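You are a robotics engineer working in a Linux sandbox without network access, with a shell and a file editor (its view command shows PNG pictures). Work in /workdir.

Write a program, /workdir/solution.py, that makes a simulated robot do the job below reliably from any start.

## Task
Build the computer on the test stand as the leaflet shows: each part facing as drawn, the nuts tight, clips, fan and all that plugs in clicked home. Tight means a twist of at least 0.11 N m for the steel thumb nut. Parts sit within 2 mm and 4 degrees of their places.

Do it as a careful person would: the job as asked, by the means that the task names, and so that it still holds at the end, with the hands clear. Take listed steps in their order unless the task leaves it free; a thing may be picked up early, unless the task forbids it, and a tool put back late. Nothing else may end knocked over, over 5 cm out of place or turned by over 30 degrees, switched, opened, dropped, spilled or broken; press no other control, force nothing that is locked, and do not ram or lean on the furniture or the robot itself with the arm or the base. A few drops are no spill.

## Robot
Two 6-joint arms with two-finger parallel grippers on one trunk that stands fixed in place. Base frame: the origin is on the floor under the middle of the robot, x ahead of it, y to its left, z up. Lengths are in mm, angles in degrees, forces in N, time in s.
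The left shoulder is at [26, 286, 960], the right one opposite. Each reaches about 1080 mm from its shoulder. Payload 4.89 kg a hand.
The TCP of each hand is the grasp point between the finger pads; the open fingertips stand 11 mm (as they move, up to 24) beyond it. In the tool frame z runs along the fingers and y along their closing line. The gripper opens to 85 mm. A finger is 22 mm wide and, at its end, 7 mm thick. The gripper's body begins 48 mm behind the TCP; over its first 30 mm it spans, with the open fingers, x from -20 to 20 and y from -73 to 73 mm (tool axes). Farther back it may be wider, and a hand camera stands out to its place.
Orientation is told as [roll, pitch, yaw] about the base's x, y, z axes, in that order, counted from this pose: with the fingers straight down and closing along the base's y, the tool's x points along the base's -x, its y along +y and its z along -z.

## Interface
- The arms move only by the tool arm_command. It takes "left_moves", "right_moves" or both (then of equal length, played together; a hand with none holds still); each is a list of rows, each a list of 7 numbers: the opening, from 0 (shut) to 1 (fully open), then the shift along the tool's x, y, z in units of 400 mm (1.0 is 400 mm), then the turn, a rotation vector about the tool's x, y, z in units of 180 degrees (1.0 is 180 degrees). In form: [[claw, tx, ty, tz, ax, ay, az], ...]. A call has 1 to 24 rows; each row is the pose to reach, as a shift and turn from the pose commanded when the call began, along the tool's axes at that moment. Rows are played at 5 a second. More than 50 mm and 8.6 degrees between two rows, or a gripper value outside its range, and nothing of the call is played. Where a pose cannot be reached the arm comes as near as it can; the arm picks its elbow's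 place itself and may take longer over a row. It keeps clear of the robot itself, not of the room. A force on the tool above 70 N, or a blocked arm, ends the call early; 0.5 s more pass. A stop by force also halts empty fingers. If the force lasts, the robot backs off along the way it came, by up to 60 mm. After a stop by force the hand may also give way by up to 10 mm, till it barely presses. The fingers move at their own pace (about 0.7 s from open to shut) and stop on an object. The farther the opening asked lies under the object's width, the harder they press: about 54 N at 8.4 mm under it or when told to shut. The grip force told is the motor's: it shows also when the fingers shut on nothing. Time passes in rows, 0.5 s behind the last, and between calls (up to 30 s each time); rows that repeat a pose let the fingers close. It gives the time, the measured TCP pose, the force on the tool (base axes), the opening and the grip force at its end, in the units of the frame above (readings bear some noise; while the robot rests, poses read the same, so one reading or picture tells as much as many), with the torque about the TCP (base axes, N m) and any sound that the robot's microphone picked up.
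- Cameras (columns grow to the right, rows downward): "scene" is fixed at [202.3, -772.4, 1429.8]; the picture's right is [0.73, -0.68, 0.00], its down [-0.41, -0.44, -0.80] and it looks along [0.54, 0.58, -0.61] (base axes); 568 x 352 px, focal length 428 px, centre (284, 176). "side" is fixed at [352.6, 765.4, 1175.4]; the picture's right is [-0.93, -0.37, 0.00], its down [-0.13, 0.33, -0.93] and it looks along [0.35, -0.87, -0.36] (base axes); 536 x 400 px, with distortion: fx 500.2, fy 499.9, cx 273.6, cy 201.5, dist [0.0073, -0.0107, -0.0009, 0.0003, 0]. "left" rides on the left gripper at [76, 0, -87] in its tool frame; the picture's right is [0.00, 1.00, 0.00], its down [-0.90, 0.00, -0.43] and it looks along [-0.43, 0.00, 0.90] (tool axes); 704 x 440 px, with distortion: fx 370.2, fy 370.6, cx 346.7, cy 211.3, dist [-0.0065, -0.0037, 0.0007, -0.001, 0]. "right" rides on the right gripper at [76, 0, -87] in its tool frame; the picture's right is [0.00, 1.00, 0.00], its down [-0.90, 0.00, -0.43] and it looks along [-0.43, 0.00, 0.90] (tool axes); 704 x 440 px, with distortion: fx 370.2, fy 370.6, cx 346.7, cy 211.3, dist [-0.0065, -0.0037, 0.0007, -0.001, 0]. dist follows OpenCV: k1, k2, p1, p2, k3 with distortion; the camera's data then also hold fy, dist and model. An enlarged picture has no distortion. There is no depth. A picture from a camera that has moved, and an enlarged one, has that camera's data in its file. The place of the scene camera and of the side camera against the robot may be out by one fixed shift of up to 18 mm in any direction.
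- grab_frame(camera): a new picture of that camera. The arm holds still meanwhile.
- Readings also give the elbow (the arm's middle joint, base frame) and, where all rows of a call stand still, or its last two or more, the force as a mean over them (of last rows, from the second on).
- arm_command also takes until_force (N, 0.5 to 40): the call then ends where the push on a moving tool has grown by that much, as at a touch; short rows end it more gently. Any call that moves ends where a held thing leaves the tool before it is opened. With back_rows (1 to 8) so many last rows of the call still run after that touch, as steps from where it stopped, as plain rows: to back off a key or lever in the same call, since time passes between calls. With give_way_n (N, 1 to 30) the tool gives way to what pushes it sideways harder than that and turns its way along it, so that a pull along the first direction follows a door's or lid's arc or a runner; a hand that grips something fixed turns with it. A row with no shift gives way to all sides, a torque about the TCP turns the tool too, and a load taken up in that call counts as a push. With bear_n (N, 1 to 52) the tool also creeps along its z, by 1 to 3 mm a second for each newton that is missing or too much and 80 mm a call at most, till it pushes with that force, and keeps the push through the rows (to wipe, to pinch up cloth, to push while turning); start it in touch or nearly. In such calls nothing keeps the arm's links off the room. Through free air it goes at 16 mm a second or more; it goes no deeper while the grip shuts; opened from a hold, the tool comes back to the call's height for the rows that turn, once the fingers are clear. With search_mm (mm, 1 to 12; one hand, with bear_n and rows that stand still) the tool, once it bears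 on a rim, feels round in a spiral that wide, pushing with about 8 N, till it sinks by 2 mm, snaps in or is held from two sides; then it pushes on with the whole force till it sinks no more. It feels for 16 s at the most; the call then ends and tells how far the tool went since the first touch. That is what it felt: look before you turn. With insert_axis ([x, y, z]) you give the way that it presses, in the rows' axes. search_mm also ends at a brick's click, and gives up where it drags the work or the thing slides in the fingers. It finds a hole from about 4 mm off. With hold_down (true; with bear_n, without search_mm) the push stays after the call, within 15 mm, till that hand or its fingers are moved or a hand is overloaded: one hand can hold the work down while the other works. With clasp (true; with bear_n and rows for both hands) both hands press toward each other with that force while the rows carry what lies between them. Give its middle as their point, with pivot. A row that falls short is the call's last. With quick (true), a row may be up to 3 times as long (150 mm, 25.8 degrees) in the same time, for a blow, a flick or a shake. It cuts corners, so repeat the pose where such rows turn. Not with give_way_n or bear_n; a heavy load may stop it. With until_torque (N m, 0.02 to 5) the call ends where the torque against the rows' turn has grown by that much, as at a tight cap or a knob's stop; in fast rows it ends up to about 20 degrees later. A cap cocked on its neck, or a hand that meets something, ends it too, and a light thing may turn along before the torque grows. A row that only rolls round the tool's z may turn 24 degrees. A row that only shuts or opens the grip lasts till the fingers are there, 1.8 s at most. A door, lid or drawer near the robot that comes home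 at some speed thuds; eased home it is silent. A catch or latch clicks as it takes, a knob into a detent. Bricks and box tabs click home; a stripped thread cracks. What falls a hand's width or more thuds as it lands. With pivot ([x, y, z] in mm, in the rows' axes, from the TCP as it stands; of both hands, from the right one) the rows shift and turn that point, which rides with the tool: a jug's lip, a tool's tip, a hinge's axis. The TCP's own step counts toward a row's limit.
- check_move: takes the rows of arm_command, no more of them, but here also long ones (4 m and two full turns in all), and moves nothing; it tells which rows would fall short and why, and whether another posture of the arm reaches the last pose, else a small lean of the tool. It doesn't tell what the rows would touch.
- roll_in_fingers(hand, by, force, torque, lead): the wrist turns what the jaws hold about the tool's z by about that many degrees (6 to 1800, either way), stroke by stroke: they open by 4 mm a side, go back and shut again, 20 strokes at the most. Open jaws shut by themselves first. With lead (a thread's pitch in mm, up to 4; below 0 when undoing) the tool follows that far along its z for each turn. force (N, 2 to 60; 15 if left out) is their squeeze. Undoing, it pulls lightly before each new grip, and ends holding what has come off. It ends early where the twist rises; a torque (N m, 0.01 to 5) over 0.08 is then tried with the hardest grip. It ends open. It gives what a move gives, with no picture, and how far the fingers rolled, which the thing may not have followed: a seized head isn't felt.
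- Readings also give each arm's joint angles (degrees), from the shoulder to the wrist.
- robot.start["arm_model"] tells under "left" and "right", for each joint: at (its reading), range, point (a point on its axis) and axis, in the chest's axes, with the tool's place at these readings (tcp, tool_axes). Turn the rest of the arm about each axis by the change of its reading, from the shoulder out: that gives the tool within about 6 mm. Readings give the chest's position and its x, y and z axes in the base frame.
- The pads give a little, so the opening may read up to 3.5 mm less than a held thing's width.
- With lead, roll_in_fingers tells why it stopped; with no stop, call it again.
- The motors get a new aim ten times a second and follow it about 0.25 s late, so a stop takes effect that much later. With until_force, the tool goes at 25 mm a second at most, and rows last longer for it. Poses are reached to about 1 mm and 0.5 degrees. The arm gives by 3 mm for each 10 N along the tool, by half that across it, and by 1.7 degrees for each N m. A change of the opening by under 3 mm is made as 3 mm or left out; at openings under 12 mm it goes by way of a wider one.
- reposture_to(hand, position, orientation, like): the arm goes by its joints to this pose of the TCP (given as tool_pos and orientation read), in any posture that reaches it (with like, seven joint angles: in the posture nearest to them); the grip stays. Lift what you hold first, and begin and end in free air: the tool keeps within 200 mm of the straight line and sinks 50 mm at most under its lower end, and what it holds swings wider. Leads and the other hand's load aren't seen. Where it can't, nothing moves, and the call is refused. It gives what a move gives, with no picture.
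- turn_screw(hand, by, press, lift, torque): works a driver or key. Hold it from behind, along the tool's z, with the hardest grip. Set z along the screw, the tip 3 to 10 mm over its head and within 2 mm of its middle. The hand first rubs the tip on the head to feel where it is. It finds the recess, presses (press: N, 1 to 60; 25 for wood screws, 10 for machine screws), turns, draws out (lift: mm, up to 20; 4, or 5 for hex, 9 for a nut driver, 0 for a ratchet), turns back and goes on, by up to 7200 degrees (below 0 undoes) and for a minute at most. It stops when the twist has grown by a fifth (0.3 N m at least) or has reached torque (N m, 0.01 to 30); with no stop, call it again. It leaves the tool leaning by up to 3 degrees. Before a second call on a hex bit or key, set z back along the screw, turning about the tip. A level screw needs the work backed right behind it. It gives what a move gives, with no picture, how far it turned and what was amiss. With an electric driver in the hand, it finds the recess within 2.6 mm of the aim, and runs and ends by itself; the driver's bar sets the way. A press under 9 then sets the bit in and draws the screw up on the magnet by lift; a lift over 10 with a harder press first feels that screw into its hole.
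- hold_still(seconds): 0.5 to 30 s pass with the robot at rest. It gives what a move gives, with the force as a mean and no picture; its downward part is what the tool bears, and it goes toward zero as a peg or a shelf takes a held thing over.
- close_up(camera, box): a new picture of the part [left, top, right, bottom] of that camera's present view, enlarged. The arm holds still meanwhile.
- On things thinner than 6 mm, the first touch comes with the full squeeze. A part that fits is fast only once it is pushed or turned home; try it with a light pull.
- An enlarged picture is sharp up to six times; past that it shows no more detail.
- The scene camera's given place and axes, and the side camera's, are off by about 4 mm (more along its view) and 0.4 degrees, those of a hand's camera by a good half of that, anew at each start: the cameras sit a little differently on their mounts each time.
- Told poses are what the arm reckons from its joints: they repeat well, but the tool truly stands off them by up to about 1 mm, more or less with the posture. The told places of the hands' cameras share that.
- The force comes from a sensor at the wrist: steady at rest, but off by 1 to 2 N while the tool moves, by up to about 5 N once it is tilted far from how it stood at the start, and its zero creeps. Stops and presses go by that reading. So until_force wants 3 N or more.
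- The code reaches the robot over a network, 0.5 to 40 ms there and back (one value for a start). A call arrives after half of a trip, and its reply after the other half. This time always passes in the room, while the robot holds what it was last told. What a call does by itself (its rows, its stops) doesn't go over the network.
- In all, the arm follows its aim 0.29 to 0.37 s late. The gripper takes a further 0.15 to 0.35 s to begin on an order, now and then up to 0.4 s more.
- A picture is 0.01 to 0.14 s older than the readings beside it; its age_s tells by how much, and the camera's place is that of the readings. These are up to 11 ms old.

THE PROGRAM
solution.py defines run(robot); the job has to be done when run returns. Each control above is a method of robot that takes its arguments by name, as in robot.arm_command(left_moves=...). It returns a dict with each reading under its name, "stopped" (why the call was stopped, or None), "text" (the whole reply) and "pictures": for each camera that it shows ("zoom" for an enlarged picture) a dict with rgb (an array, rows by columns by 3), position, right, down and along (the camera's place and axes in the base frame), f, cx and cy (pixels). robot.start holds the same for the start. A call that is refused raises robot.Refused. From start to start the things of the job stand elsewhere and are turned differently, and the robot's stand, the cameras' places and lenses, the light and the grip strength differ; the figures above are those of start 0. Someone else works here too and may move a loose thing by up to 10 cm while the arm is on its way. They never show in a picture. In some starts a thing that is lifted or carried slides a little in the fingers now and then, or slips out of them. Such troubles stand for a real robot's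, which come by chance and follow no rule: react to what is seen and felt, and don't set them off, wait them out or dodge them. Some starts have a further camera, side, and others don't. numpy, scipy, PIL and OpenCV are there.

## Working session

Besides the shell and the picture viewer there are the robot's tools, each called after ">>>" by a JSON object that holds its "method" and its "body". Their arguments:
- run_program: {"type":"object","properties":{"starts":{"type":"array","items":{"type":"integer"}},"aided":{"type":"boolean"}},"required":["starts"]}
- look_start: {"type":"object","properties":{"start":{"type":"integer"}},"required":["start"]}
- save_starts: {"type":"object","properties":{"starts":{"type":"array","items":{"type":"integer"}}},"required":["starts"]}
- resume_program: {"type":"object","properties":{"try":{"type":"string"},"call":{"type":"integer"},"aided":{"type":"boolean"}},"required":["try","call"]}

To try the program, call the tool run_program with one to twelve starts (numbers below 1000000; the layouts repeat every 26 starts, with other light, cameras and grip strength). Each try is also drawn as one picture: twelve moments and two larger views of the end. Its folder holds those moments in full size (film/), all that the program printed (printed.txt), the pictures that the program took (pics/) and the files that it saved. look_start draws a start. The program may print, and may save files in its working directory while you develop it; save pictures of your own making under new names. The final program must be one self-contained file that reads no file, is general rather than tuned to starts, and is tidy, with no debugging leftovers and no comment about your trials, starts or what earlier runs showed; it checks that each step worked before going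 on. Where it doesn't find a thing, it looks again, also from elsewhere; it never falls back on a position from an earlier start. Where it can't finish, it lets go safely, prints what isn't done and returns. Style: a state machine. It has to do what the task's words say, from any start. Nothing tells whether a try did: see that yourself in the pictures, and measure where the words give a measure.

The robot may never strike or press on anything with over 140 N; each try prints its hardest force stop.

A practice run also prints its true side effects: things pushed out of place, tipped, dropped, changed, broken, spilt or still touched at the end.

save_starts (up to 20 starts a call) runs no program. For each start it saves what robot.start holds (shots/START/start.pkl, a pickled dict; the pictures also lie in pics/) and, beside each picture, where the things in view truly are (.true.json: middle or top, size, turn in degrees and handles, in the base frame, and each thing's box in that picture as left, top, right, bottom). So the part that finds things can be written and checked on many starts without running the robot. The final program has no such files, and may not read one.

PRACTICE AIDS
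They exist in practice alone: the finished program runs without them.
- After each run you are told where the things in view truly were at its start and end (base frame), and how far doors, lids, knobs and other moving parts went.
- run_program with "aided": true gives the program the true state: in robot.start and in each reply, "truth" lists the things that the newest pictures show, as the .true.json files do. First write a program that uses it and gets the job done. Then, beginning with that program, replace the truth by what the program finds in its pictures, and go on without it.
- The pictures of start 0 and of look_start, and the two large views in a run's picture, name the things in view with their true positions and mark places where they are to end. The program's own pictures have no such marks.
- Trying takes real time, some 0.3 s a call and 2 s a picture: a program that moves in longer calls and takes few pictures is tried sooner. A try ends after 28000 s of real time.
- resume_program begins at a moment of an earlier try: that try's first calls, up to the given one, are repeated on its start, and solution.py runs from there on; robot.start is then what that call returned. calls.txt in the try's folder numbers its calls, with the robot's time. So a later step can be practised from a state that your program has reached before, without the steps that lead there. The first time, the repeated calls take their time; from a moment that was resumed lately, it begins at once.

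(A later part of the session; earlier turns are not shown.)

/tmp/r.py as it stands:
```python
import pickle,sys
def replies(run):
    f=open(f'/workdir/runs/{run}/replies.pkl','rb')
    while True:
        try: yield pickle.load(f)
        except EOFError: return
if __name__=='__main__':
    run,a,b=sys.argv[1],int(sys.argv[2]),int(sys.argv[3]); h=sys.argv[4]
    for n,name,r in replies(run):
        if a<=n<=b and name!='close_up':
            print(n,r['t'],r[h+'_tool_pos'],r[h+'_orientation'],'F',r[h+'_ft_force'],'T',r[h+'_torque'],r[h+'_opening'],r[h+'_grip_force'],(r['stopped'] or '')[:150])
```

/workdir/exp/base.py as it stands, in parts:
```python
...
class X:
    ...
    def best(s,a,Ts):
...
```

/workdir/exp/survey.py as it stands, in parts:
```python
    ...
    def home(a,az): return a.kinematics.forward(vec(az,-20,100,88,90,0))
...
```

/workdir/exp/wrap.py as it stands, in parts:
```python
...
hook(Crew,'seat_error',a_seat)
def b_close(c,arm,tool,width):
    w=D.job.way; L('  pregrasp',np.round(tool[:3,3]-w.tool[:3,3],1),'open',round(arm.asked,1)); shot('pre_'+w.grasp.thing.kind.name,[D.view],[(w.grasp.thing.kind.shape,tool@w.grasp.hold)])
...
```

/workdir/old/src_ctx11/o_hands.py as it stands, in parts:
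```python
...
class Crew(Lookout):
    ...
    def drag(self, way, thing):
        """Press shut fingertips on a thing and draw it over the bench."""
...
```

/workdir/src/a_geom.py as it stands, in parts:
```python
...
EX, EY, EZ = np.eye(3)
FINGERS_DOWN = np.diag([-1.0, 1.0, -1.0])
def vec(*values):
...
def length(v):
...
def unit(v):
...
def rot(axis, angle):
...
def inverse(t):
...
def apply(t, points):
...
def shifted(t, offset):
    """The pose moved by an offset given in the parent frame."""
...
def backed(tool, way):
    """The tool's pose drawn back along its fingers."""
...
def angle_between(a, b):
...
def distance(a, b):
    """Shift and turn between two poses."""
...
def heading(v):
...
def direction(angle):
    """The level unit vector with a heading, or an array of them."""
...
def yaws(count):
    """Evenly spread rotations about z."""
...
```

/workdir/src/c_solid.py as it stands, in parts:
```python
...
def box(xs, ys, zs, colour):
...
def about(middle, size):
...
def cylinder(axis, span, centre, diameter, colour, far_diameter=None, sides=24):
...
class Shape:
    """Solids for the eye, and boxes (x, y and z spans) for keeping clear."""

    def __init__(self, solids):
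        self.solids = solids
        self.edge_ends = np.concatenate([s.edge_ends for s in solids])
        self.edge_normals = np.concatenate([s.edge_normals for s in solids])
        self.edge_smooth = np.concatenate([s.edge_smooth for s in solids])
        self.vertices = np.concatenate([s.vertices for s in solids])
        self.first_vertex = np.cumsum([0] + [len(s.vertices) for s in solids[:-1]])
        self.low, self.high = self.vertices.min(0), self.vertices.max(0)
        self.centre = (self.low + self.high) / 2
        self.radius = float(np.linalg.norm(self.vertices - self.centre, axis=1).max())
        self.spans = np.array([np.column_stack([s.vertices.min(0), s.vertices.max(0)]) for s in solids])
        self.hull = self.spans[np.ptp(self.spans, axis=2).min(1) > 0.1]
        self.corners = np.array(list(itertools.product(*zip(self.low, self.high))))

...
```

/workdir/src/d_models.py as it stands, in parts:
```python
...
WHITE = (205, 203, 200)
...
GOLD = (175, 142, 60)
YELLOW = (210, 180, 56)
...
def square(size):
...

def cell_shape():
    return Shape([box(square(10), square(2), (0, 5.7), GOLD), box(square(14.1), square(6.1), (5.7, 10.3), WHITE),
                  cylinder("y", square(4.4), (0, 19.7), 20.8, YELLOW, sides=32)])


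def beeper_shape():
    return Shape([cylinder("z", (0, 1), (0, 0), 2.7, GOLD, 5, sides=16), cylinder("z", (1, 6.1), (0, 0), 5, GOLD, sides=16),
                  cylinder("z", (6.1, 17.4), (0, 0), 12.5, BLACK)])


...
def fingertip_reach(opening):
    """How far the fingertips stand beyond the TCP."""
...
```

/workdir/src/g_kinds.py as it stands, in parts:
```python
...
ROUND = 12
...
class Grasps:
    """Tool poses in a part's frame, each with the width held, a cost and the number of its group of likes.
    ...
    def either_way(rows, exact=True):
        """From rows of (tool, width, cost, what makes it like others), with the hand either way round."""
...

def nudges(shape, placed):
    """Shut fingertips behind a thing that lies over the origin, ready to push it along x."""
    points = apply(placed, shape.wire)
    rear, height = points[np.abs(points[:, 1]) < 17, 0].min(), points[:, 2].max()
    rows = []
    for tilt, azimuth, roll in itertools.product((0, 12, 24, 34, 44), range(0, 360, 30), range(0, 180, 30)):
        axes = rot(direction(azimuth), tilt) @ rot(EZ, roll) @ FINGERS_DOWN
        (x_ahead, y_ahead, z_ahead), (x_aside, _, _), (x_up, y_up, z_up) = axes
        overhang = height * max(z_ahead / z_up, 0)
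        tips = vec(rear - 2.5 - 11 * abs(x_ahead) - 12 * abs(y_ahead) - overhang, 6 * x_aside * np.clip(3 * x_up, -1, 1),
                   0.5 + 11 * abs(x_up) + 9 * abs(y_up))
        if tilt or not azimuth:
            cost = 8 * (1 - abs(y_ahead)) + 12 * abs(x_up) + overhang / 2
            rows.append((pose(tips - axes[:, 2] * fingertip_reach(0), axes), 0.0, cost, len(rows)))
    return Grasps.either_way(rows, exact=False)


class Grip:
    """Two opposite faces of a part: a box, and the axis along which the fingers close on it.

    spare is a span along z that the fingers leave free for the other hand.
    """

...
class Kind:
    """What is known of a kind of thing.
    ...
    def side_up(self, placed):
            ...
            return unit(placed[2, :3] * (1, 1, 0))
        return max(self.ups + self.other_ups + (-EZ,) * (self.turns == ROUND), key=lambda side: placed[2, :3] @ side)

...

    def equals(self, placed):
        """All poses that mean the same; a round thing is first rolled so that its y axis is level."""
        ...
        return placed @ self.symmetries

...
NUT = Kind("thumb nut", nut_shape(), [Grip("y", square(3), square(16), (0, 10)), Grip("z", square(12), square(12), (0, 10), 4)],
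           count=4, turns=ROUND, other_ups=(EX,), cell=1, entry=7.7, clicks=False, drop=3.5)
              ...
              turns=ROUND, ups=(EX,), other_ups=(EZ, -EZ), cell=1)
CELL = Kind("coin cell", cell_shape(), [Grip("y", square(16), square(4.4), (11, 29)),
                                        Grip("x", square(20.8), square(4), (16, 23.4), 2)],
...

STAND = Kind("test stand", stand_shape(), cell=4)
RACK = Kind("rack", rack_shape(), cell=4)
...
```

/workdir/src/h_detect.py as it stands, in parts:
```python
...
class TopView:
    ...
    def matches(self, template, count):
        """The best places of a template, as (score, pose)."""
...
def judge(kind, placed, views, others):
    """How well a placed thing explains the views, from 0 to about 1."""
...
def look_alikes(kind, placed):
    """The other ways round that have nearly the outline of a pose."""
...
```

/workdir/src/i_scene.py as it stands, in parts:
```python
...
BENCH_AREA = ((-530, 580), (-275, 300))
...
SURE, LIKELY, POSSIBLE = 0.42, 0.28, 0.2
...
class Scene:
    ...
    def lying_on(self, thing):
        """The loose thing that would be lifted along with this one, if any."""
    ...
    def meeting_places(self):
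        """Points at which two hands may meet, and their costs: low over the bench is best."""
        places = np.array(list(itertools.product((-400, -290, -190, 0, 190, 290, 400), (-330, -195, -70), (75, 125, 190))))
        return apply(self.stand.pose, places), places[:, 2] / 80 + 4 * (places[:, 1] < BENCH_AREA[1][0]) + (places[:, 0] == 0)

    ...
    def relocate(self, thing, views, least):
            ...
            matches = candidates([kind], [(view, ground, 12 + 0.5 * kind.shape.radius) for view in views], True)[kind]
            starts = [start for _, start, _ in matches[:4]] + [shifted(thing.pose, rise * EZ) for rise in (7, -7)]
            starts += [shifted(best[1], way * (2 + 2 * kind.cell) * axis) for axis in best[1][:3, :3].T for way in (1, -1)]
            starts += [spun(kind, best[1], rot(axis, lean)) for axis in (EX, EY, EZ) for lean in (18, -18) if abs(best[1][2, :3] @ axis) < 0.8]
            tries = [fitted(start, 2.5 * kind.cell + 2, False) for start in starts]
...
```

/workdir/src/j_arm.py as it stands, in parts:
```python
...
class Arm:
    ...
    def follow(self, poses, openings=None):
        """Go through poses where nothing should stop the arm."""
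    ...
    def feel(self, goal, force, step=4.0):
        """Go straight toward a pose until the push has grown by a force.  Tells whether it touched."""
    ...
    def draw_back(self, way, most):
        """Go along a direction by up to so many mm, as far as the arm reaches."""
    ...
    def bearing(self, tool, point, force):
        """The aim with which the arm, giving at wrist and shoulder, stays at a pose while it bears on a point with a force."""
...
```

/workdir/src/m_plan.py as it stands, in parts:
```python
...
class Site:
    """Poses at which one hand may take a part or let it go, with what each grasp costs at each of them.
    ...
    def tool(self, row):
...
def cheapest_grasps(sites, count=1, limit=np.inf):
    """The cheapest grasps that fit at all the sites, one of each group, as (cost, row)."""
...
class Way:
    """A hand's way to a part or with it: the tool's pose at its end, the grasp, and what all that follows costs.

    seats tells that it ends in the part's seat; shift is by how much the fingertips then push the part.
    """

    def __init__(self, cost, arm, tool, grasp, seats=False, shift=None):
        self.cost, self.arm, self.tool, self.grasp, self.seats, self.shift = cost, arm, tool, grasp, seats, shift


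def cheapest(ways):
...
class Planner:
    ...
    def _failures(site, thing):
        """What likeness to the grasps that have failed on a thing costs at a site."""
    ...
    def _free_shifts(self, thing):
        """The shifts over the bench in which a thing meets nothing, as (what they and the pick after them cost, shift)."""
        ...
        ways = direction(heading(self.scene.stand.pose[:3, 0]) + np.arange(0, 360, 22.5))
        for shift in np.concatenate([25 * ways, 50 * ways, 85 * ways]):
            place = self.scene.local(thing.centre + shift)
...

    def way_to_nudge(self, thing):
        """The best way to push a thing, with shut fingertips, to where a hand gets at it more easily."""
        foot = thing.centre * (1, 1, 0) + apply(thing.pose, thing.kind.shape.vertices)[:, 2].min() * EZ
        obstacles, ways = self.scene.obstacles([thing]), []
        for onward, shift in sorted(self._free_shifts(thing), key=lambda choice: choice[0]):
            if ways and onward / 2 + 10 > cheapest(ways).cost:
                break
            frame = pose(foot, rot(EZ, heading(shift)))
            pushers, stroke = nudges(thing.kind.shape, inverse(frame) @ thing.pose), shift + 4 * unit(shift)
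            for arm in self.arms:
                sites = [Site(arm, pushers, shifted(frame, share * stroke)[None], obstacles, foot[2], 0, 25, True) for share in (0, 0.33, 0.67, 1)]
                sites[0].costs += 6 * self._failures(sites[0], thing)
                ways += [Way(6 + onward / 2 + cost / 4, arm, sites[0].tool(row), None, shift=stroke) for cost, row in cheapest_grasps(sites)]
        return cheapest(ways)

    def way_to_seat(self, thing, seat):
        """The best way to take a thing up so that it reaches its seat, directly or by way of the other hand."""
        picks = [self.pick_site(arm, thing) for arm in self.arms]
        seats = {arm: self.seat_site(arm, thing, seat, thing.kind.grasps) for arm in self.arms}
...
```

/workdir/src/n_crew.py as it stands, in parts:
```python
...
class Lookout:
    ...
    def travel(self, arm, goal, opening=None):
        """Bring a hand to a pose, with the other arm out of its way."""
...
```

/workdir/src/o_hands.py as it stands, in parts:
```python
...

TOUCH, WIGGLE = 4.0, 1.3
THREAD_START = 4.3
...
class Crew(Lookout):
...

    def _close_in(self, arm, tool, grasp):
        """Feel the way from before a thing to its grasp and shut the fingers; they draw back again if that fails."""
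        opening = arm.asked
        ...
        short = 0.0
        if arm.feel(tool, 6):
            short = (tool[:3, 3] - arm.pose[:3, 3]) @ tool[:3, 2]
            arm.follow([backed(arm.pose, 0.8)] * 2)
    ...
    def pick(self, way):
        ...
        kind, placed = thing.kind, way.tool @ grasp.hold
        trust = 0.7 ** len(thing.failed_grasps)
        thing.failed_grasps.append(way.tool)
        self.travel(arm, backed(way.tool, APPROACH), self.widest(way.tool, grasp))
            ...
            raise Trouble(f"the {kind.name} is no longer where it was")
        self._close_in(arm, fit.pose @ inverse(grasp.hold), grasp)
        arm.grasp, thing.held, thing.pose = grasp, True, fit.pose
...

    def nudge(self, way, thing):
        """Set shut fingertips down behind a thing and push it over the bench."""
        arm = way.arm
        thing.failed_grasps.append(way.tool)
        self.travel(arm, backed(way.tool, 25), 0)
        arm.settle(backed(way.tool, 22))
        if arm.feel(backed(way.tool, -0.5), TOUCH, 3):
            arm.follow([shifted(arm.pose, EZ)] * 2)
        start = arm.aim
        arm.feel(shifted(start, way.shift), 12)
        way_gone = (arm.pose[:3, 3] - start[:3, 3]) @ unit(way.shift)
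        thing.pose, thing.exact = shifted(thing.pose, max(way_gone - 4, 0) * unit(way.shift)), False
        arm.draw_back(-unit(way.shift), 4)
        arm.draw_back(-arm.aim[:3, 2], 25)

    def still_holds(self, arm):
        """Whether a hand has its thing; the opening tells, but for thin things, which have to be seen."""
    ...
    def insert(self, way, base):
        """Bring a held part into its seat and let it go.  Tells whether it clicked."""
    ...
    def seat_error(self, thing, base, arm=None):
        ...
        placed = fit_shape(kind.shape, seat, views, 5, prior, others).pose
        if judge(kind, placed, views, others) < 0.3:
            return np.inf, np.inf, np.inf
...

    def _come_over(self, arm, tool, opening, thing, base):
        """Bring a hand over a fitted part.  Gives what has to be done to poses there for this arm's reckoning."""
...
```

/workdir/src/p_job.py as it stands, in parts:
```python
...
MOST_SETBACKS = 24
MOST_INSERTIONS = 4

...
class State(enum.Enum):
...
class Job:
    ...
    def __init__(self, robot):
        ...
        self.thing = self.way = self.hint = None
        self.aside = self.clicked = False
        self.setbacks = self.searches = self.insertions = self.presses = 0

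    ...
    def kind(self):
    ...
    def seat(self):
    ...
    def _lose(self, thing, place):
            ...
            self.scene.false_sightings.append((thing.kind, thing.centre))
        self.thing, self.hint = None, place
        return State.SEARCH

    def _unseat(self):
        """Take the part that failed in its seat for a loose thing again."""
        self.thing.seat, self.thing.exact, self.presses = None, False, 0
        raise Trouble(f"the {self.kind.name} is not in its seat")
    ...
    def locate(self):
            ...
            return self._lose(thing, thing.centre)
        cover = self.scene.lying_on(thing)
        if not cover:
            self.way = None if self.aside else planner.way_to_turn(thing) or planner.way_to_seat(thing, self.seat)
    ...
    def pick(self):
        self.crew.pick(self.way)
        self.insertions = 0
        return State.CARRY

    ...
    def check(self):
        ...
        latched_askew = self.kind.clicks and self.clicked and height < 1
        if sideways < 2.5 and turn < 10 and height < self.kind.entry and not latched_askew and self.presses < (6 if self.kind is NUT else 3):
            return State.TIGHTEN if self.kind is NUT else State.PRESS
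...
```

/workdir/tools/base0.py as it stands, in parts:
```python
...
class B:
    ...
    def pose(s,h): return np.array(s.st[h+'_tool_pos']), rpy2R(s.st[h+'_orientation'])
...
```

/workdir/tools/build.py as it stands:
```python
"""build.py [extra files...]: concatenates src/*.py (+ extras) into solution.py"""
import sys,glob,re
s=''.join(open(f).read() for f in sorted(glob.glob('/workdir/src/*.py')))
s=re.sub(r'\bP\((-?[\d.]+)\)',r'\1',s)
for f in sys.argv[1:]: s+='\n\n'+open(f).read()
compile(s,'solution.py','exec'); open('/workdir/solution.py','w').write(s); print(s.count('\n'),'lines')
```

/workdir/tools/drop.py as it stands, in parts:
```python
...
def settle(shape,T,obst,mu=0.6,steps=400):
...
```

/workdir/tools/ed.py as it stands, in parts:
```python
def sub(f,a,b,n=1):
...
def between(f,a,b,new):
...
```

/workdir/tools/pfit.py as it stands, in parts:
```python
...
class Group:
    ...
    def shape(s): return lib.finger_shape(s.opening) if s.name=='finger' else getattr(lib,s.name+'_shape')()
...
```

```bash
cd /workdir; python tools/mont.py v/a.png 1 1.0 runs/041_start47/o/1116_10_loc_coin_cell.jpg runs/041_start48/o/1197_12_held_coin_cell.jpg runs/041_start51/o/1075_09_loc_coin_cell.jpg; ls v pics | head -60
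```

```text
pics:

v:
a.png
b.png
c.png
cal0.pkl
cal1.pkl
cal10.pkl
cal11.pkl
cal12.pkl
cal13.pkl
cal14.pkl
cal15.pkl
cal16.pkl
cal17.pkl
cal18.pkl
cal19.pkl
cal2.pkl
cal20.pkl
cal21.pkl
cal22.pkl
cal23.pkl
cal24.pkl
cal25.pkl
cal3.pkl
cal4.pkl
cal5.pkl
cal6.pkl
cal7.pkl
cal8.pkl
cal9.pkl
drops0.pkl
drops1.pkl
drops2.pkl
map.png
scene0.pkl
scene1.pkl
scene10.pkl
scene11.pkl
scene12.pkl
scene13.pkl
scene14.pkl
scene15.pkl
scene16.pkl
scene17.pkl
scene18.pkl
scene19.pkl
scene2.pkl
scene20.pkl
scene21.pkl
scene22.pkl
scene23.pkl
scene24.pkl
scene25.pkl
scene3.pkl
scene4.pkl
scene5.pkl
scene6.pkl
scene7.pkl
```

View /workdir/v/a.png

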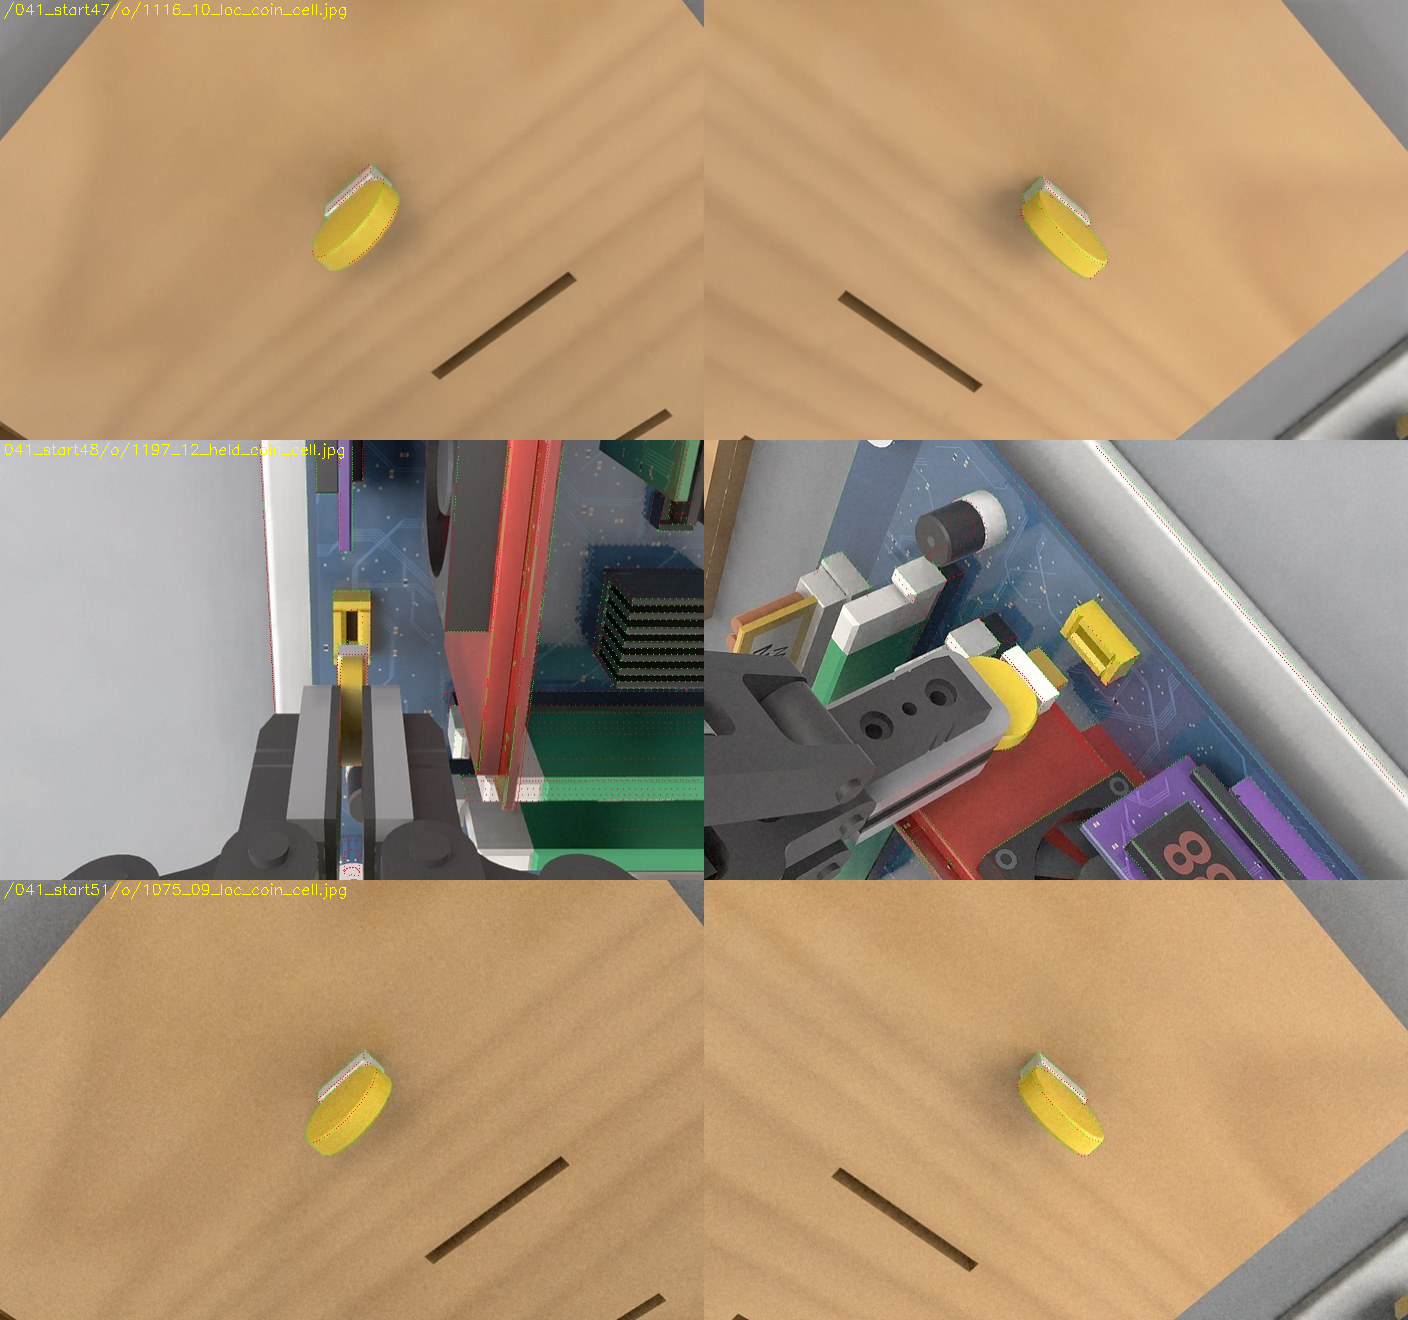

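```bash
cd /workdir; sed -n 1,62p src/h_detect.py; cat tools/t_drop.py; sed -n 1,200p tools/drop.py | head -80
```

```text
# ----------------------------------------------------------------------------
# Finding things: templates are tried on the view from above, and the best places are fitted.
# ----------------------------------------------------------------------------

EDGE_BINS = 8
UNSEEN = 0.45


class Template:
    """What a kind shows from above with one side up: patches of colour and edges, as probe points."""

    def __init__(self, kind, up):
        shape, size = kind.shape, 110
        self.rest = shape.resting(up)
        grain = shape.radius / 50
        above = View(np.zeros((size, size, 3), np.uint8), 5000 / grain, (54.5, 54.5), pose(EZ * 5000, np.diag([1, -1, -1])), 1.0)
        pixels = np.indices((size, size), float).reshape(2, -1).T
        depth, owner, colours, _ = trace([(shape, self.rest)], above, pixels)
        points = above.position + above.rays(pixels) * np.where(owner == 0, depth, 5000)[:, None]
        broad, thin = [], []
        for colour in np.unique(colours[owner == 0], axis=0):
            mask = np.all(colours == colour, axis=1).reshape(size, size)
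            cells = mask.sum() * (grain / kind.cell) ** 2
            patch = np.random.default_rng(0).permutation(points[mask.ravel()])[:int(np.clip(math.sqrt(cells), 4, 16))]
            if cells > 10:
                width = 2 * (ndimage.distance_transform_edt(mask).max() - 0.5) * grain
                (broad if width > 1.4 * kind.cell else thin).append((tuple(colour), patch, cells))
        telling = max(broad + thin, key=lambda patch: length(colour_features(patch[0])[1:]))
        mostly_broad = sum(cells for _, _, cells in broad) > 2.3 * sum(cells for _, _, cells in thin)
        self.patches = broad + [patch for patch in thin if patch is telling or not mostly_broad]
        edges = EdgeSamples(shape, self.rest, above, 0.1)
        chosen = np.searchsorted(np.cumsum(edges.clear) / edges.clear.sum(), (np.arange(32) + 0.5) / 32)
        self.edge_headings = np.degrees(np.arctan2(-edges.across[chosen, 1], edges.across[chosen, 0]))
        self.probes = np.concatenate([patch for _, patch, _ in self.patches] + [edges.points[chosen]])
        self.sizes = np.array([len(patch) for _, patch, _ in self.patches] + [len(chosen)])
        self.radius = float(length(points[owner == 0, :2]).max())
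        turns = kind.turns if abs(up[2]) > 0.5 else 1
        count = 1 if turns == ROUND else math.ceil(2 * math.pi * self.radius / turns / (1.6 * kind.cell))
        self.yaws = np.arange(count) * 360.0 / turns / count


@functools.lru_cache(maxsize=None)
def template_of(kind, up):
    return Template(kind, vec(*up))


class TopView:
    """A view laid on a level plane round a point, with maps of where each colour and each edge direction shows."""

    def __init__(self, view, middle, radius, rim, cell, shows):
        self.view, self.cell, self.level = view, cell, middle[2]
        self.size = 2 * int((1.1 * (radius + rim) + 10) / cell) + 1
        self.corner = middle[:2] - cell * (self.size // 2)
        rows, columns = np.indices((self.size, self.size))
        self.places = self.corner + cell * np.stack([columns, rows], -1)
        points = np.dstack([self.places, np.full(rows.shape, self.level)])
        pixels, depth = view.project(points)
        self.seen = view.holds(pixels, 1) & (depth > 20) & ~view.behind_fingers(pixels)
        stride = int(np.clip(round(0.5 * cell * view.scale_at(middle)), 1, 4))
        self.features = view.sample(pixels, stride)
from drop import *
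import collections
def first(pl,t,seat):
    return pl.way_to_turn(t) or pl.way_to_seat(t,seat) or pl.way_aside(t)
if __name__=='__main__':
    res=collections.defaultdict(list); only=sys.argv[2:] 
    for f in map(int,sys.argv[1].split(',')):
        for k,(s,step,T) in enumerate(pickle.load(open(f'/workdir/v/drops{f}.pkl','rb'))):
            if only and STEPS[step][0].name.split()[0] not in only: continue
            sc,pl,t,seat=stage(s,step); t.pose=T; w=first(pl,t,seat)
            res[t.kind.name].append(('N' if not w else 'n' if not w.grasp else 'e' if w.grasp.exact else 'r',f'{f}:{k}'))
    for n,v in res.items(): print(n,dict(collections.Counter(x for x,_ in v)),' '.join(k for x,k in v if x=='N'),flush=True)
"""quasi-static settling of a part among boxes"""
from t_plan import *
def pen(points,B,margin=0.6):
    """for points against boxes: point index, depth (>0 inside), outward normal"""
    near=np.all(np.abs(points[:,None]-B.centres)<B.extents+margin,2); i,j=np.nonzero(near)
    if not len(i): return i,np.zeros(0),np.zeros((0,3))
    loc=np.einsum('pki,pk->pi',B.axes[j],points[i]-B.centres[j]); d=B.halves[j]-np.abs(loc); ax=d.argmin(1); r=np.arange(len(i))
    dep=d[r,ax]; n=B.axes[j,:,ax]*np.sign(loc[r,ax])[:,None]; ok=(dep>-margin)&(np.sort(d,1)[:,1]>0)
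    return i[ok],dep[ok],n[ok]
def hullwire(B,step=1.5):
    out=[]
    for c,A,h in zip(B.centres,B.axes,B.halves):
        if h.max()>400: continue
        for k in range(3):
            t=np.linspace(-1,1,int(2*h[k]/step)+2)
            for a,b in itertools.product((-1,1),repeat=2):
                p=np.zeros((len(t),3)); p[:,k]=t; p[:,(k+1)%3]=a; p[:,(k+2)%3]=b; out.append(c+(p*h)@A.T)
    return np.concatenate(out) if out else np.zeros((0,3))
def settle(shape,T,obst,mu=0.6,steps=400):
    com=shape.inside.mean(0); rg2=(length(shape.inside-com)**2).mean(); M=np.diag([1,1,1,rg2,rg2,rg2.item()])
    c=apply(T,com); keep=np.all(np.abs(obst.centres-c)[:,:2]<obst.extents[:,:2]+shape.radius+45,1)
    obst=Boxes(obst.centres[keep],obst.axes[keep],obst.halves[keep],obst.tags[keep]); ow=hullwire(obst); pw=shape.wire[::1+len(shape.wire)//500]; pw=np.vstack([pw,shape.vertices])
    for _ in range(200):
        if Boxes.at(shape.hull,shifted(T,-1.5*EZ)).gaps(obst,1)[0]<0.2: break
        T=shifted(T,-1.5*EZ)
    calm=0
    for it in range(steps):
        c=apply(T,com); P=apply(T,pw); i,d,n=pen(P,obst); Q=ow[length(ow-c)<shape.radius+8]
        own=Boxes.at(shape.hull,T); i2,d2,n2=pen(Q,own); p=np.vstack([P[i],Q[i2]]); d=np.r_[d,d2]; n=np.vstack([n,-n2])
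        g=np.r_[0,0,-0.4,0,0,0]; dx=g
        if len(p):
            if len(p)>150: k=np.argsort(-d)[:150]; p,d,n=p[k],d[k],n[k]
            J=np.hstack([n,np.cross(p-c,n)]); lam=np.zeros(len(p)); F=np.zeros((6,6))
            for outer in range(3):
                act=d-J@dx>0
                for _ in range(6):
                    dx=np.linalg.solve(M+F+300*J[act].T@J[act],M@g+300*J[act].T@np.minimum(d[act],0.3)); new=np.minimum(d,0.3)-J@dx>0
                    if (new==act).all(): break
                    act=new
                lam=300*np.maximum(np.minimum(d,.3)-J@dx,0); F=np.zeros((6,6))
                for k in np.argsort(-lam)[:12]:
                    if lam[k]<=0: break
                    r=p[k]-c; Jt=(np.eye(3)-np.outer(n[k],n[k]))@np.hstack([np.eye(3),np.cross(np.eye(3),r).T]); F+=mu*min(lam[k],1)/max(length(Jt@dx),0.004)*Jt.T@Jt
        mv=length(dx[:3])+length(dx[3:])*shape.radius; dx=dx*min(1,0.6/max(mv,1e-9))*(min(4,0.5/max(mv,1e-9)) if mv<0.5 else 1)
        Rm=Rotation.from_rotvec(dx[3:]).as_matrix(); T=pose(c+dx[:3]+Rm@(T[:3,3]-c),Rm@T[:3,:3])
        calm=calm+1 if mv<0.012 else 0
        if calm>6: break
    return T
def stage(s,step):
    """the scene of layout s with the steps before step done; gives scene, planner, the part and its seat"""
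    sc=scene_of(s); B=sc.stand.pose; board=B@STEPS[0][1]
    sc.things=[t for t in sc.things if not t.loose or t.kind is BOARD or not(abs(sc.local(t.centre)[0])<205 and sc.local(t.centre)[1]>112)]
    for k,(kind,seat) in enumerate([(BOARD,np.eye(4))]+STEPS[1:step+1]):
        C=[t for t in sc.of_kind(kind) if t.loose]
        if not C: C=[Thing(kind,np.eye(4))]; sc.things+=C
        t=C[0]
        if k<step: t.pose=t.seat=board@seat
    sc.things=[o for o in sc.things if o is t or not(o.loose and abs(sc.local(o.centre)[0])<150 and abs(sc.local(o.centre)[1])<130)]
    return sc,Planner(sc,arms_of(s)),t,board@seat
if __name__=='__main__':
    rng=np.random.default_rng(int(sys.argv[1])); out=[]; t0=time.time()
    for rep in range(int(sys.argv[2])):
        for step in (2,4,5,6,7,8,9,10,11,12,13,14,15,16,17,18):
            s=int(rng.choice([0,1,2,3,4,5,6,7,8,10,11,12,13,14,15,16,17,18,19,20,21,22,23,24,25])); sc,pl,t,seat=stage(s,step); sh=t.kind.shape
            for _ in range(20):
                xy=rng.uniform((-125,-105),(125,95)) if rng.random()<.6 else sc.local(seat[:3,3])[:2]+rng.normal(0,22,2)
                Rm=rot(EZ,rng.normal(0,35))@rot_from_vector(rng.normal(0,rng.choice([6,25,60]),3))@seat[:3,:3]
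                T=pose(apply(sc.stand.pose,vec(*xy,100+sh.radius))-Rm@sh.centre,Rm); ob=sc.obstacles([t])
                if Boxes.at(sh.hull,T).gaps(ob,1)[0]>0.5: break
            T=settle(sh,T,ob); out.append((s,step,T))
    pickle.dump(out,open(f'/workdir/v/drops{sys.argv[1]}.pkl','wb')); print(len(out),time.time()-t0)
```

```bash
cd /workdir; export OMP_NUM_THREADS=1; cp -r src old/src_ctx15a; cat > /tmp/e1.py <<'E'
import sys; sys.path.insert(0,'tools')
from ed import *
# --- cell
sub('c_solid.py','''    """Solids for the eye, and boxes (x, y and z spans) for keeping clear."""

    def __init__(self, solids):''','''    """Solids for the eye, and a hull of boxes (x, y and z spans) for keeping clear: one round each solid unless it is given."""

    def __init__(self, solids, hull=None):''')
sub('c_solid.py','''        self.hull = self.spans[np.ptp(self.spans, axis=2).min(1) > 0.1]''','''        self.hull = np.array(hull) if hull else self.spans[np.ptp(self.spans, axis=2).min(1) > 0.1]''')
between('d_models.py','def cell_shape():','def beeper_shape():','''def cell_shape():
    plug, block = (square(10), square(2), (0, 5.7)), (square(14.1), square(6.1), (5.7, 10.3))
    disc = [(square(width), square(4.4), about(19.7, height)) for width, height in ((14.1, 20.8), (18.4, 15.3), (20.8, 9.8))]
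    return Shape([box(*plug, GOLD), box(*block, WHITE), cylinder("y", square(4.4), (0, 19.7), 20.8, YELLOW, sides=32)],
                 [plug, block] + disc)


''')
between('g_kinds.py','CELL = Kind(','STAND = Kind','''CELL = Kind("coin cell", cell_shape(), [Grip("y", square(14), square(4.4), about(19.7, 14)),
                                        Grip("x", square(14.1), square(6.1), (5.7, 10.3)),
                                        Grip("x", square(20.8), square(4), about(19.7, 2.5))],
            turns=2, other_ups=(EY, unit(vec(1, 0, 0.25))), cell=1, faint=1.2)

''')
sub('g_kinds.py','''        return max(self.ups + self.other_ups + (-EZ,) * (self.turns == ROUND), key=lambda side: placed[2, :3] @ side)''',
'''        sides = [like @ side for like in yaws(self.turns) for side in self.ups + self.other_ups + (-EZ,) * (self.turns == ROUND)]
        return max(sides, key=lambda side: placed[2, :3] @ side)''')
sub('g_kinds.py','''    def equals(self, placed):''','''    def offset(self, placed, seat):
        """How a pose stands off a seat: (sideways, height, turn)."""
        shift = placed[:3, 3] - seat[:3, 3]
        turns = angle_between(placed[:3, 2], seat[:3, 2]) if self.turns == ROUND else distance(placed @ self.symmetries, seat)[1]
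        return length(shift[:2]), shift[2], np.min(turns)

    def equals(self, placed):''')
# --- drags
between('g_kinds.py','def nudges(shape, placed):','class Grip:','''def nudges(shape, placed, on_top):
    """Shut fingertips ready to move a thing that lies over the origin along x: behind it to push, or on its top to drag."""
    points = apply(placed, shape.wire)
    rear, height = points[np.abs(points[:, 1]) < 17, 0].min(), points[:, 2].max()
    farthest = points[length(points[:, :2]).argmax()] * (1, 1, 0)
    rows = []
    for tilt, azimuth, roll in itertools.product((0, 12, 24, 34, 44), range(0, 360, 30), range(0, 180, 30)):
        axes = rot(direction(azimuth), tilt) @ rot(EZ, roll) @ FINGERS_DOWN
        (x_ahead, y_ahead, z_ahead), (x_aside, _, _), (x_up, y_up, z_up) = axes
        lowest_edge, raised = 6 * np.clip(3 * x_up, -1, 1), 11 * abs(x_up) + 9 * abs(y_up)
        overhang = height * max(z_ahead / z_up, 0)
        if on_top:
            corner = lowest_edge * axes[:, 0] + 6 * np.clip(3 * y_up, -1, 1) * axes[:, 1]
            choices = [((corner + share * farthest) * (1, 1, 0) + (height - 1 + raised) * EZ, 8 + tilt / 4 + 20 * abs(share))
                       for share in (0, 0.35, -0.35)]
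        else:
            choices = [(vec(rear - 2.5 - 11 * abs(x_ahead) - 12 * abs(y_ahead) - overhang, lowest_edge * x_aside, 0.5 + raised),
                        8 * (1 - abs(y_ahead)) + 12 * abs(x_up) + overhang / 2)]
        for tips, cost in choices * bool(tilt or not azimuth):
            rows.append((pose(tips - axes[:, 2] * fingertip_reach(0), axes), 0.0, cost, len(rows)))
    return Grasps.either_way(rows, exact=False)


''')
sub('m_plan.py','''    seats tells that it ends in the part's seat; shift is by how much the fingertips then push the part.
    """

    def __init__(self, cost, arm, tool, grasp, seats=False, shift=None):
        self.cost, self.arm, self.tool, self.grasp, self.seats, self.shift = cost, arm, tool, grasp, seats, shift
''','''    seats tells that it ends in the part's seat; shift is by how much the fingertips then move the part, from behind or on_top.
    """

    def __init__(self, cost, arm, tool, grasp, seats=False, shift=None, on_top=False):
        self.cost, self.arm, self.tool, self.grasp = cost, arm, tool, grasp
        self.seats, self.shift, self.on_top = seats, shift, on_top
''')
sub('m_plan.py','np.concatenate([25 * ways, 50 * ways, 85 * ways])','np.concatenate([12 * ways, 25 * ways, 50 * ways, 85 * ways])')
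between('m_plan.py','    def way_to_nudge(self, thing):','    def way_to_seat(','''    def way_to_nudge(self, thing):
        """The best way to push or drag a thing, with shut fingertips, to where a hand gets at it more easily."""
        foot = thing.centre * (1, 1, 0) + apply(thing.pose, thing.kind.shape.vertices)[:, 2].min() * EZ
        obstacles, ways = self.scene.obstacles([thing]), []
        shifts = sorted(self._free_shifts(thing), key=lambda choice: choice[0])
        for (onward, shift), on_top in itertools.product(shifts, (False, True)):
            if ways and onward / 2 + 10 + 2 * on_top > cheapest(ways).cost:
                continue
            frame = pose(foot, rot(EZ, heading(shift)))
            tips, stroke = nudges(thing.kind.shape, inverse(frame) @ thing.pose, on_top), shift + 4 * unit(shift)
            for arm in self.arms:
                sites = [Site(arm, tips, shifted(frame, share * stroke)[None], obstacles, foot[2], 0, 25, True) for share in (0, 0.33, 0.67, 1)]
                sites[0].costs += 6 * self._failures(sites[0], thing)
                ways += [Way(6 + onward / 2 + cost / 4, arm, sites[0].tool(row), None, shift=stroke, on_top=on_top)
                         for cost, row in cheapest_grasps(sites)]
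        return cheapest(ways)

''')
between('o_hands.py','    def nudge(self, way, thing):','    def still_holds(','''    def nudge(self, way, thing):
        """Set shut fingertips down behind a thing or on it, and move it over what it lies on."""
        arm, ahead = way.arm, unit(way.shift)
        thing.failed_grasps.append(way.tool)
        self.travel(arm, backed(way.tool, 25), 0)
        arm.settle(backed(way.tool, 22))
        if arm.feel(backed(way.tool, -6 if way.on_top else -0.5), TOUCH, 3):
            tips = apply(arm.pose, fingertip_reach(0) * EZ)
            arm.follow([arm.bearing(arm.pose, tips, -DRAG * EZ) if way.on_top else shifted(arm.pose, EZ)] * 2)
        start = arm.pose[:3, 3]
        arm.feel(shifted(arm.aim, way.shift), 12 + DRAG * way.on_top)
        thing.pose, thing.exact = shifted(thing.pose, max((arm.pose[:3, 3] - start) @ ahead - 4, 0) * ahead), False
        arm.draw_back(EZ if way.on_top else -ahead, 4)
        arm.draw_back(-arm.aim[:3, 2], 25)

''')
sub('o_hands.py','TOUCH, WIGGLE = 4.0, 1.3','TOUCH, DRAG, WIGGLE = 4.0, 7.0, 1.3')
# --- deeper
sub('o_hands.py','''    def _close_in(self, arm, tool, grasp):
        """Feel the way from before a thing to its grasp and shut the fingers; they draw back again if that fails."""''',
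'''    def _close_in(self, arm, tool, grasp, deeper=0.0):
        """Feel the way from before a thing to its grasp, or a little deeper, and shut the fingers; they draw back if that fails."""''')
sub('o_hands.py','        if arm.feel(tool, 6):\n            short =','        if arm.feel(shifted(tool, -deeper * EZ), 6):\n            short =')
sub('o_hands.py','''        trust = 0.7 ** len(thing.failed_grasps)
''','''        trust, deeper = 0.7 ** len(thing.failed_grasps), min(1.3 * len(thing.failed_grasps), 2.6)
''')
sub('o_hands.py','self._close_in(arm, fit.pose @ inverse(grasp.hold), grasp)','self._close_in(arm, fit.pose @ inverse(grasp.hold), grasp, deeper)')
# --- seat offset
between('o_hands.py','        if judge(kind, placed, views, others) < 0.3:','    def _come_over(','''        return kind.offset(placed, seat) if judge(kind, placed, views, others) >= 0.3 else (np.inf, np.inf, np.inf)

''')
# --- meeting places
sub('i_scene.py','''        """Points at which two hands may meet, and their costs: low over the bench is best."""
        places = np.array(list(itertools.product((-400, -290, -190, 0, 190, 290, 400), (-330, -195, -70), (75, 125, 190))))
        return apply(self.stand.pose, places), places[:, 2] / 80 + 4 * (places[:, 1] < BENCH_AREA[1][0]) + (places[:, 0] == 0)''',
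'''        """Points at which two hands may meet, and their costs: low over the bench and far from its edge is best."""
        places = np.array(list(itertools.product((-400, -290, -190, 0, 190, 290, 400), (-330, -195, -135, -70), (75, 125, 190))))
        costs = places[:, 2] / 60 + (np.maximum(-places[:, 1] - 110, 0) / 70) ** 2 + (places[:, 0] == 0)
        return apply(self.stand.pose, places), costs''')
# --- look-alikes
sub('i_scene.py','''            starts = [start for _, start, _ in matches[:4]] + [shifted(thing.pose, rise * EZ) for rise in (7, -7)]
''','''            starts = [start for _, start, _ in matches[:4]] + [shifted(thing.pose, rise * EZ) for rise in (7, -7)]
            starts += look_alikes(kind, best[1])
''')
# --- job
sub('p_job.py','MOST_INSERTIONS = 4','MOST_INSERTIONS = 3')
sub('p_job.py','        self.aside = self.clicked = False\n','        self.aside = self.clicked = self.unseated = False\n')
sub('p_job.py','''        self.thing, self.hint = None, place
        return State.SEARCH''','''        self.thing, self.hint = None, place if thing.score >= SURE or len(self.scene.false_sightings) < 5 else None
        return State.SEARCH''')
sub('p_job.py','self.thing.seat, self.thing.exact, self.presses = None, False, 0','self.thing.seat, self.thing.exact, self.presses, self.unseated = None, False, 0, True')
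sub('p_job.py','''        cover = self.scene.lying_on(thing)
''','''        if thing.kind is self.kind is not NUT and not self.unseated and self._enters_seat(*self.kind.offset(thing.pose, self.seat)):
            thing.pose = thing.seat = self.seat
            self.way, self.clicked = None, False
            return State.CHECK
        cover = self.scene.lying_on(thing)
''')
sub('p_job.py','''    def _unseat(self):''','''    def _enters_seat(self, sideways, height, turn):
        """Whether the part stands in its seat so that a push may take it home."""
        return sideways < 2.5 and turn < 10 and height < self.kind.entry

    def _unseat(self):''')
sub('p_job.py','''        if sideways < 2.5 and turn < 10 and height < self.kind.entry and not latched_askew and''','''        if self._enters_seat(sideways, height, turn) and not latched_askew and''')
sub('p_job.py','''        self.insertions = 0
        return State.CARRY''','''        self.insertions, self.unseated = 0, False
        return State.CARRY''')
E
python /tmp/e1.py; sed -i 's/def b_close(c,arm,tool,width):/def b_close(c,arm,tool,*a):/' exp/wrap.py; python tools/build.py exp/wrap.py; cat tools/t_plan.py | head -30; (time python tools/t_drop.py 1 coin beeper cooler memory) 2>&1 | tail
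```

```text
3357 lines
from lib import *
import os
class R: pass
K={k.name:k for k in PARTS+FIXTURES}
def arms_of(s):
    r=R(); r.start=pickle.load(open(f'/workdir/shots/{s}/start.pkl','rb')); return [Arm(r,n) for n in('left','right')]
def txt(w): return 'NONE' if w is None else f"{w.arm.name[0]}{w.cost:.0f}/t{angle_between(w.tool[:3,2],-EZ):.0f}"+(f"/w{w.grasp.width:.0f}" if w.grasp else f" drag{w.shift[:2].round()}")
import json,glob
def truth_of(s): return [t for f in glob.glob(f'/workdir/shots/{s}/pics/*.true.json') for t in json.load(open(f)) if 'centre' in t]
def scene_of(s):
    B,T=pickle.load(open(f'/workdir/v/scene{s}.pkl','rb')); sc=Scene(B); sc.things+=[Thing(K[n],p,q) for n,p,q in T if n in K]; TR=truth_of(s)
    st=[t for t in TR if 'stand' in t['name']]
    for t in sc.things:
        if t.loose:
            up=t.kind.side_up(t.pose); R_=rot_between(t.pose[:3,:3]@up,EZ); c=t.centre
            m=[x for x in TR if t.kind.name.split()[-1] in x['name'] and length((c-x['centre'])[:2])<14]; t.m=m[0] if m else None
            flat=angle_between(t.pose[:3,:3]@up,EZ)<(28 if t.kind in(STICK,NUT,COOLER,BOARD) else 14)
            if flat and (up[2]<.9 or t.kind not in(MEMORY,CELL,GRAPHICS,NETWORK,DIAGNOSTIC,PROCESSOR)) and t.kind is not BOARD:
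                if angle_between(t.pose[:3,:3]@up,EZ)<8 and t.kind in(POWER,NETWORK,DIAGNOSTIC,GRAPHICS,BEEPER): R_=np.eye(3)
                p=pose(c-R_@t.pose[:3,:3]@t.kind.shape.centre,R_@t.pose[:3,:3]); low=apply(p,t.kind.shape.vertices)[:,2].min()-sc.level
                x,y,_=sc.local(c); g=0
                if abs(x)<125 and abs(y)<104: g=6
                for h in sc.things:
                    if h.kind in(RACK,BLOCK):
                        q=apply(inverse(h.pose),c); sp=h.kind.shape.spans[0]
                        if abs(q[0])<sp[0][1] and abs(q[1])<sp[1][1]: g=sp[2][1]
                t.pose=shifted(p,EZ*(g-low)) if low<g+6 else p
            if t.kind is BOARD:
                p=pose(c-R_@t.pose[:3,:3]@t.kind.shape.centre,R_@t.pose[:3,:3]); t.pose=shifted(p,EZ*(sc.level+29-apply(p,t.kind.shape.centre)[2]))
    return sc
cooler {'e': 10} 
cooler clip {'r': 2, 'e': 15, 'N': 2, 'n': 1} 1:21 1:54
memory module {'e': 19, 'n': 1} 
beeper {'e': 6, 'r': 1, 'n': 3} 
coin cell {'N': 1, 'e': 6, 'r': 2, 'n': 1} 1:15

real	2m23.164s
user	2m21.733s
sys	0m1.293s
```

```bash
cd /workdir; grep -h -B1 "left the tool" runs/03[6-9]*/log.txt runs/04*/log.txt | grep STOP | cut -c1-150 | head -50; grep -c "" /tmp/slips.py; grep -h "STOP" runs/04*/log.txt | grep -v " at \| seek " | cut -c8-70 | sed 's/[0-9]\+/N/g' | sort | uniq -c | sort -rn | head
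```

```text
[386] STOP stopped in row 6 (right hand): the held thing left the tool; the commanded pose is now the measured one
[143] STOP stopped in row 1 (right hand): the held thing left the tool; the commanded pose is now the measured one
[154] STOP stopped in row 1 (right hand): the held thing left the tool; the commanded pose is now the measured one
[186] STOP stopped in row 4 (right hand): the held thing left the tool; the commanded pose is now the measured one
[412] STOP stopped in row 7 (right hand): the held thing left the tool; the commanded pose is now the measured one
[824] STOP stopped in row 12 (right hand): the held thing left the tool; the commanded pose is now the measured one
[506] STOP stopped in row 10 (right hand): the held thing left the tool; the commanded pose is now the measured one
[124] STOP stopped in row 6 (right hand): the held thing left the tool; the commanded pose is now the measured one
[265] STOP stopped in row 7 (left hand): the held thing left the tool; the commanded pose is now the measured one
[1787] STOP stopped in row 11 (left hand): the held thing left the tool; the commanded pose is now the measured one
[614] STOP stopped in row 4 (right hand): the held thing left the tool; the commanded pose is now the measured one
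[976] STOP stopped in row 4 (right hand): the held thing left the tool; the commanded pose is now the measured one
[992] STOP stopped in row 4 (right hand): the held thing left the tool; the commanded pose is now the measured one
[102] STOP stopped in row 7 (right hand): the held thing left the tool; the commanded pose is now the measured one
[443] STOP stopped in row 1 (left hand): the held thing left the tool; the commanded pose is now the measured one
[678] STOP stopped in row 6 (right hand): the held thing left the tool; the commanded pose is now the measured one
[185] STOP stopped in row 1 (left hand): the held thing left the tool; the commanded pose is now the measured one
[234] STOP stopped in row 1 (left hand): the held thing left the tool; the commanded pose is now the measured one
[139] STOP stopped in row 4 (left hand): the held thing left the tool; the commanded pose is now the measured one
[587] STOP stopped in row 5 (right hand): the held thing left the tool; the commanded pose is now the measured one
[1017] STOP stopped in row 1 (right hand): the held thing left the tool; the commanded pose is now the measured one
[384] STOP stopped in row 7 (left hand): the held thing left the tool; the commanded pose is now the measured one
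[906] STOP stopped in row 5 (right hand): the held thing left the tool; the commanded pose is now the measured one
[433] STOP stopped in row 7 (left hand): the held thing left the tool; the commanded pose is now the measured one
[447] STOP stopped in row 7 (left hand): the held thing left the tool; the commanded pose is now the measured one
[636] STOP stopped in row 7 (left hand): the held thing left the tool; the commanded pose is now the measured one
[638] STOP stopped in row 15 (left hand): the held thing left the tool; the commanded pose is now the measured one
[690] STOP stopped in row 7 (left hand): the held thing left the tool; the commanded pose is now the measured one
[496] STOP stopped in row 18 (right hand): the held thing left the tool; the commanded pose is now the measured one
[745] STOP stopped in row 7 (right hand): the held thing left the tool; the commanded pose is now the measured one
[1207] STOP stopped in row 5 (right hand): the held thing left the tool; the commanded pose is now the measured one
[1436] STOP stopped in row 4 (right hand): the held thing left the tool; the commanded pose is now the measured one
[1477] STOP stopped in row 4 (right hand): the held thing left the tool; the commanded pose is now the measured one
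[410] STOP stopped in row 19 (right hand): the held thing left the tool; the commanded pose is now the measured one
[637] STOP stopped in row 3 (right hand): the held thing left the tool; the commanded pose is now the measured one
[946] STOP stopped in row 15 (left hand): the held thing left the tool; the commanded pose is now the measured one
[243] STOP stopped in row 7 (left hand): the held thing left the tool; the commanded pose is now the measured one
[957] STOP stopped in row 24 (left hand): the held thing left the tool; the commanded pose is now the measured one
[117] STOP stopped in row 6 (right hand): the held thing left the tool; the commanded pose is now the measured one
[925] STOP stopped in row 9 (right hand): the held thing left the tool; the commanded pose is now the measured one
[1274] STOP stopped in row 2 (right hand): the held thing left the tool; the commanded pose is now the measured one
[417] STOP stopped in row 6 (right hand): the held thing left the tool; the commanded pose is now the measured one
[875] STOP stopped in row 6 (right hand): the held thing left the tool; the commanded pose is now the measured one
[175] STOP stopped in row 7 (left hand): the held thing left the tool; the commanded pose is now the measured one
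[549] STOP stopped in row 18 (right hand): the held thing left the tool; the commanded pose is now the measured one
[607] STOP stopped in row 3 (right hand): the held thing left the tool; the commanded pose is now the measured one
[893] STOP stopped in row 14 (right hand): the held thing left the tool; the commanded pose is now the measured one
21
      9 TOP stopped in row N (right hand): the held thing left the tool
      7 TOP stopped in row N (left hand): the held thing left the tool;
      5 STOP stopped in row N (right hand): the held thing left the too
      4 TOP stopped in row N (right hand): the held thing left the too
      3 TOP stopped in row N (left hand): the held thing left the tool
```

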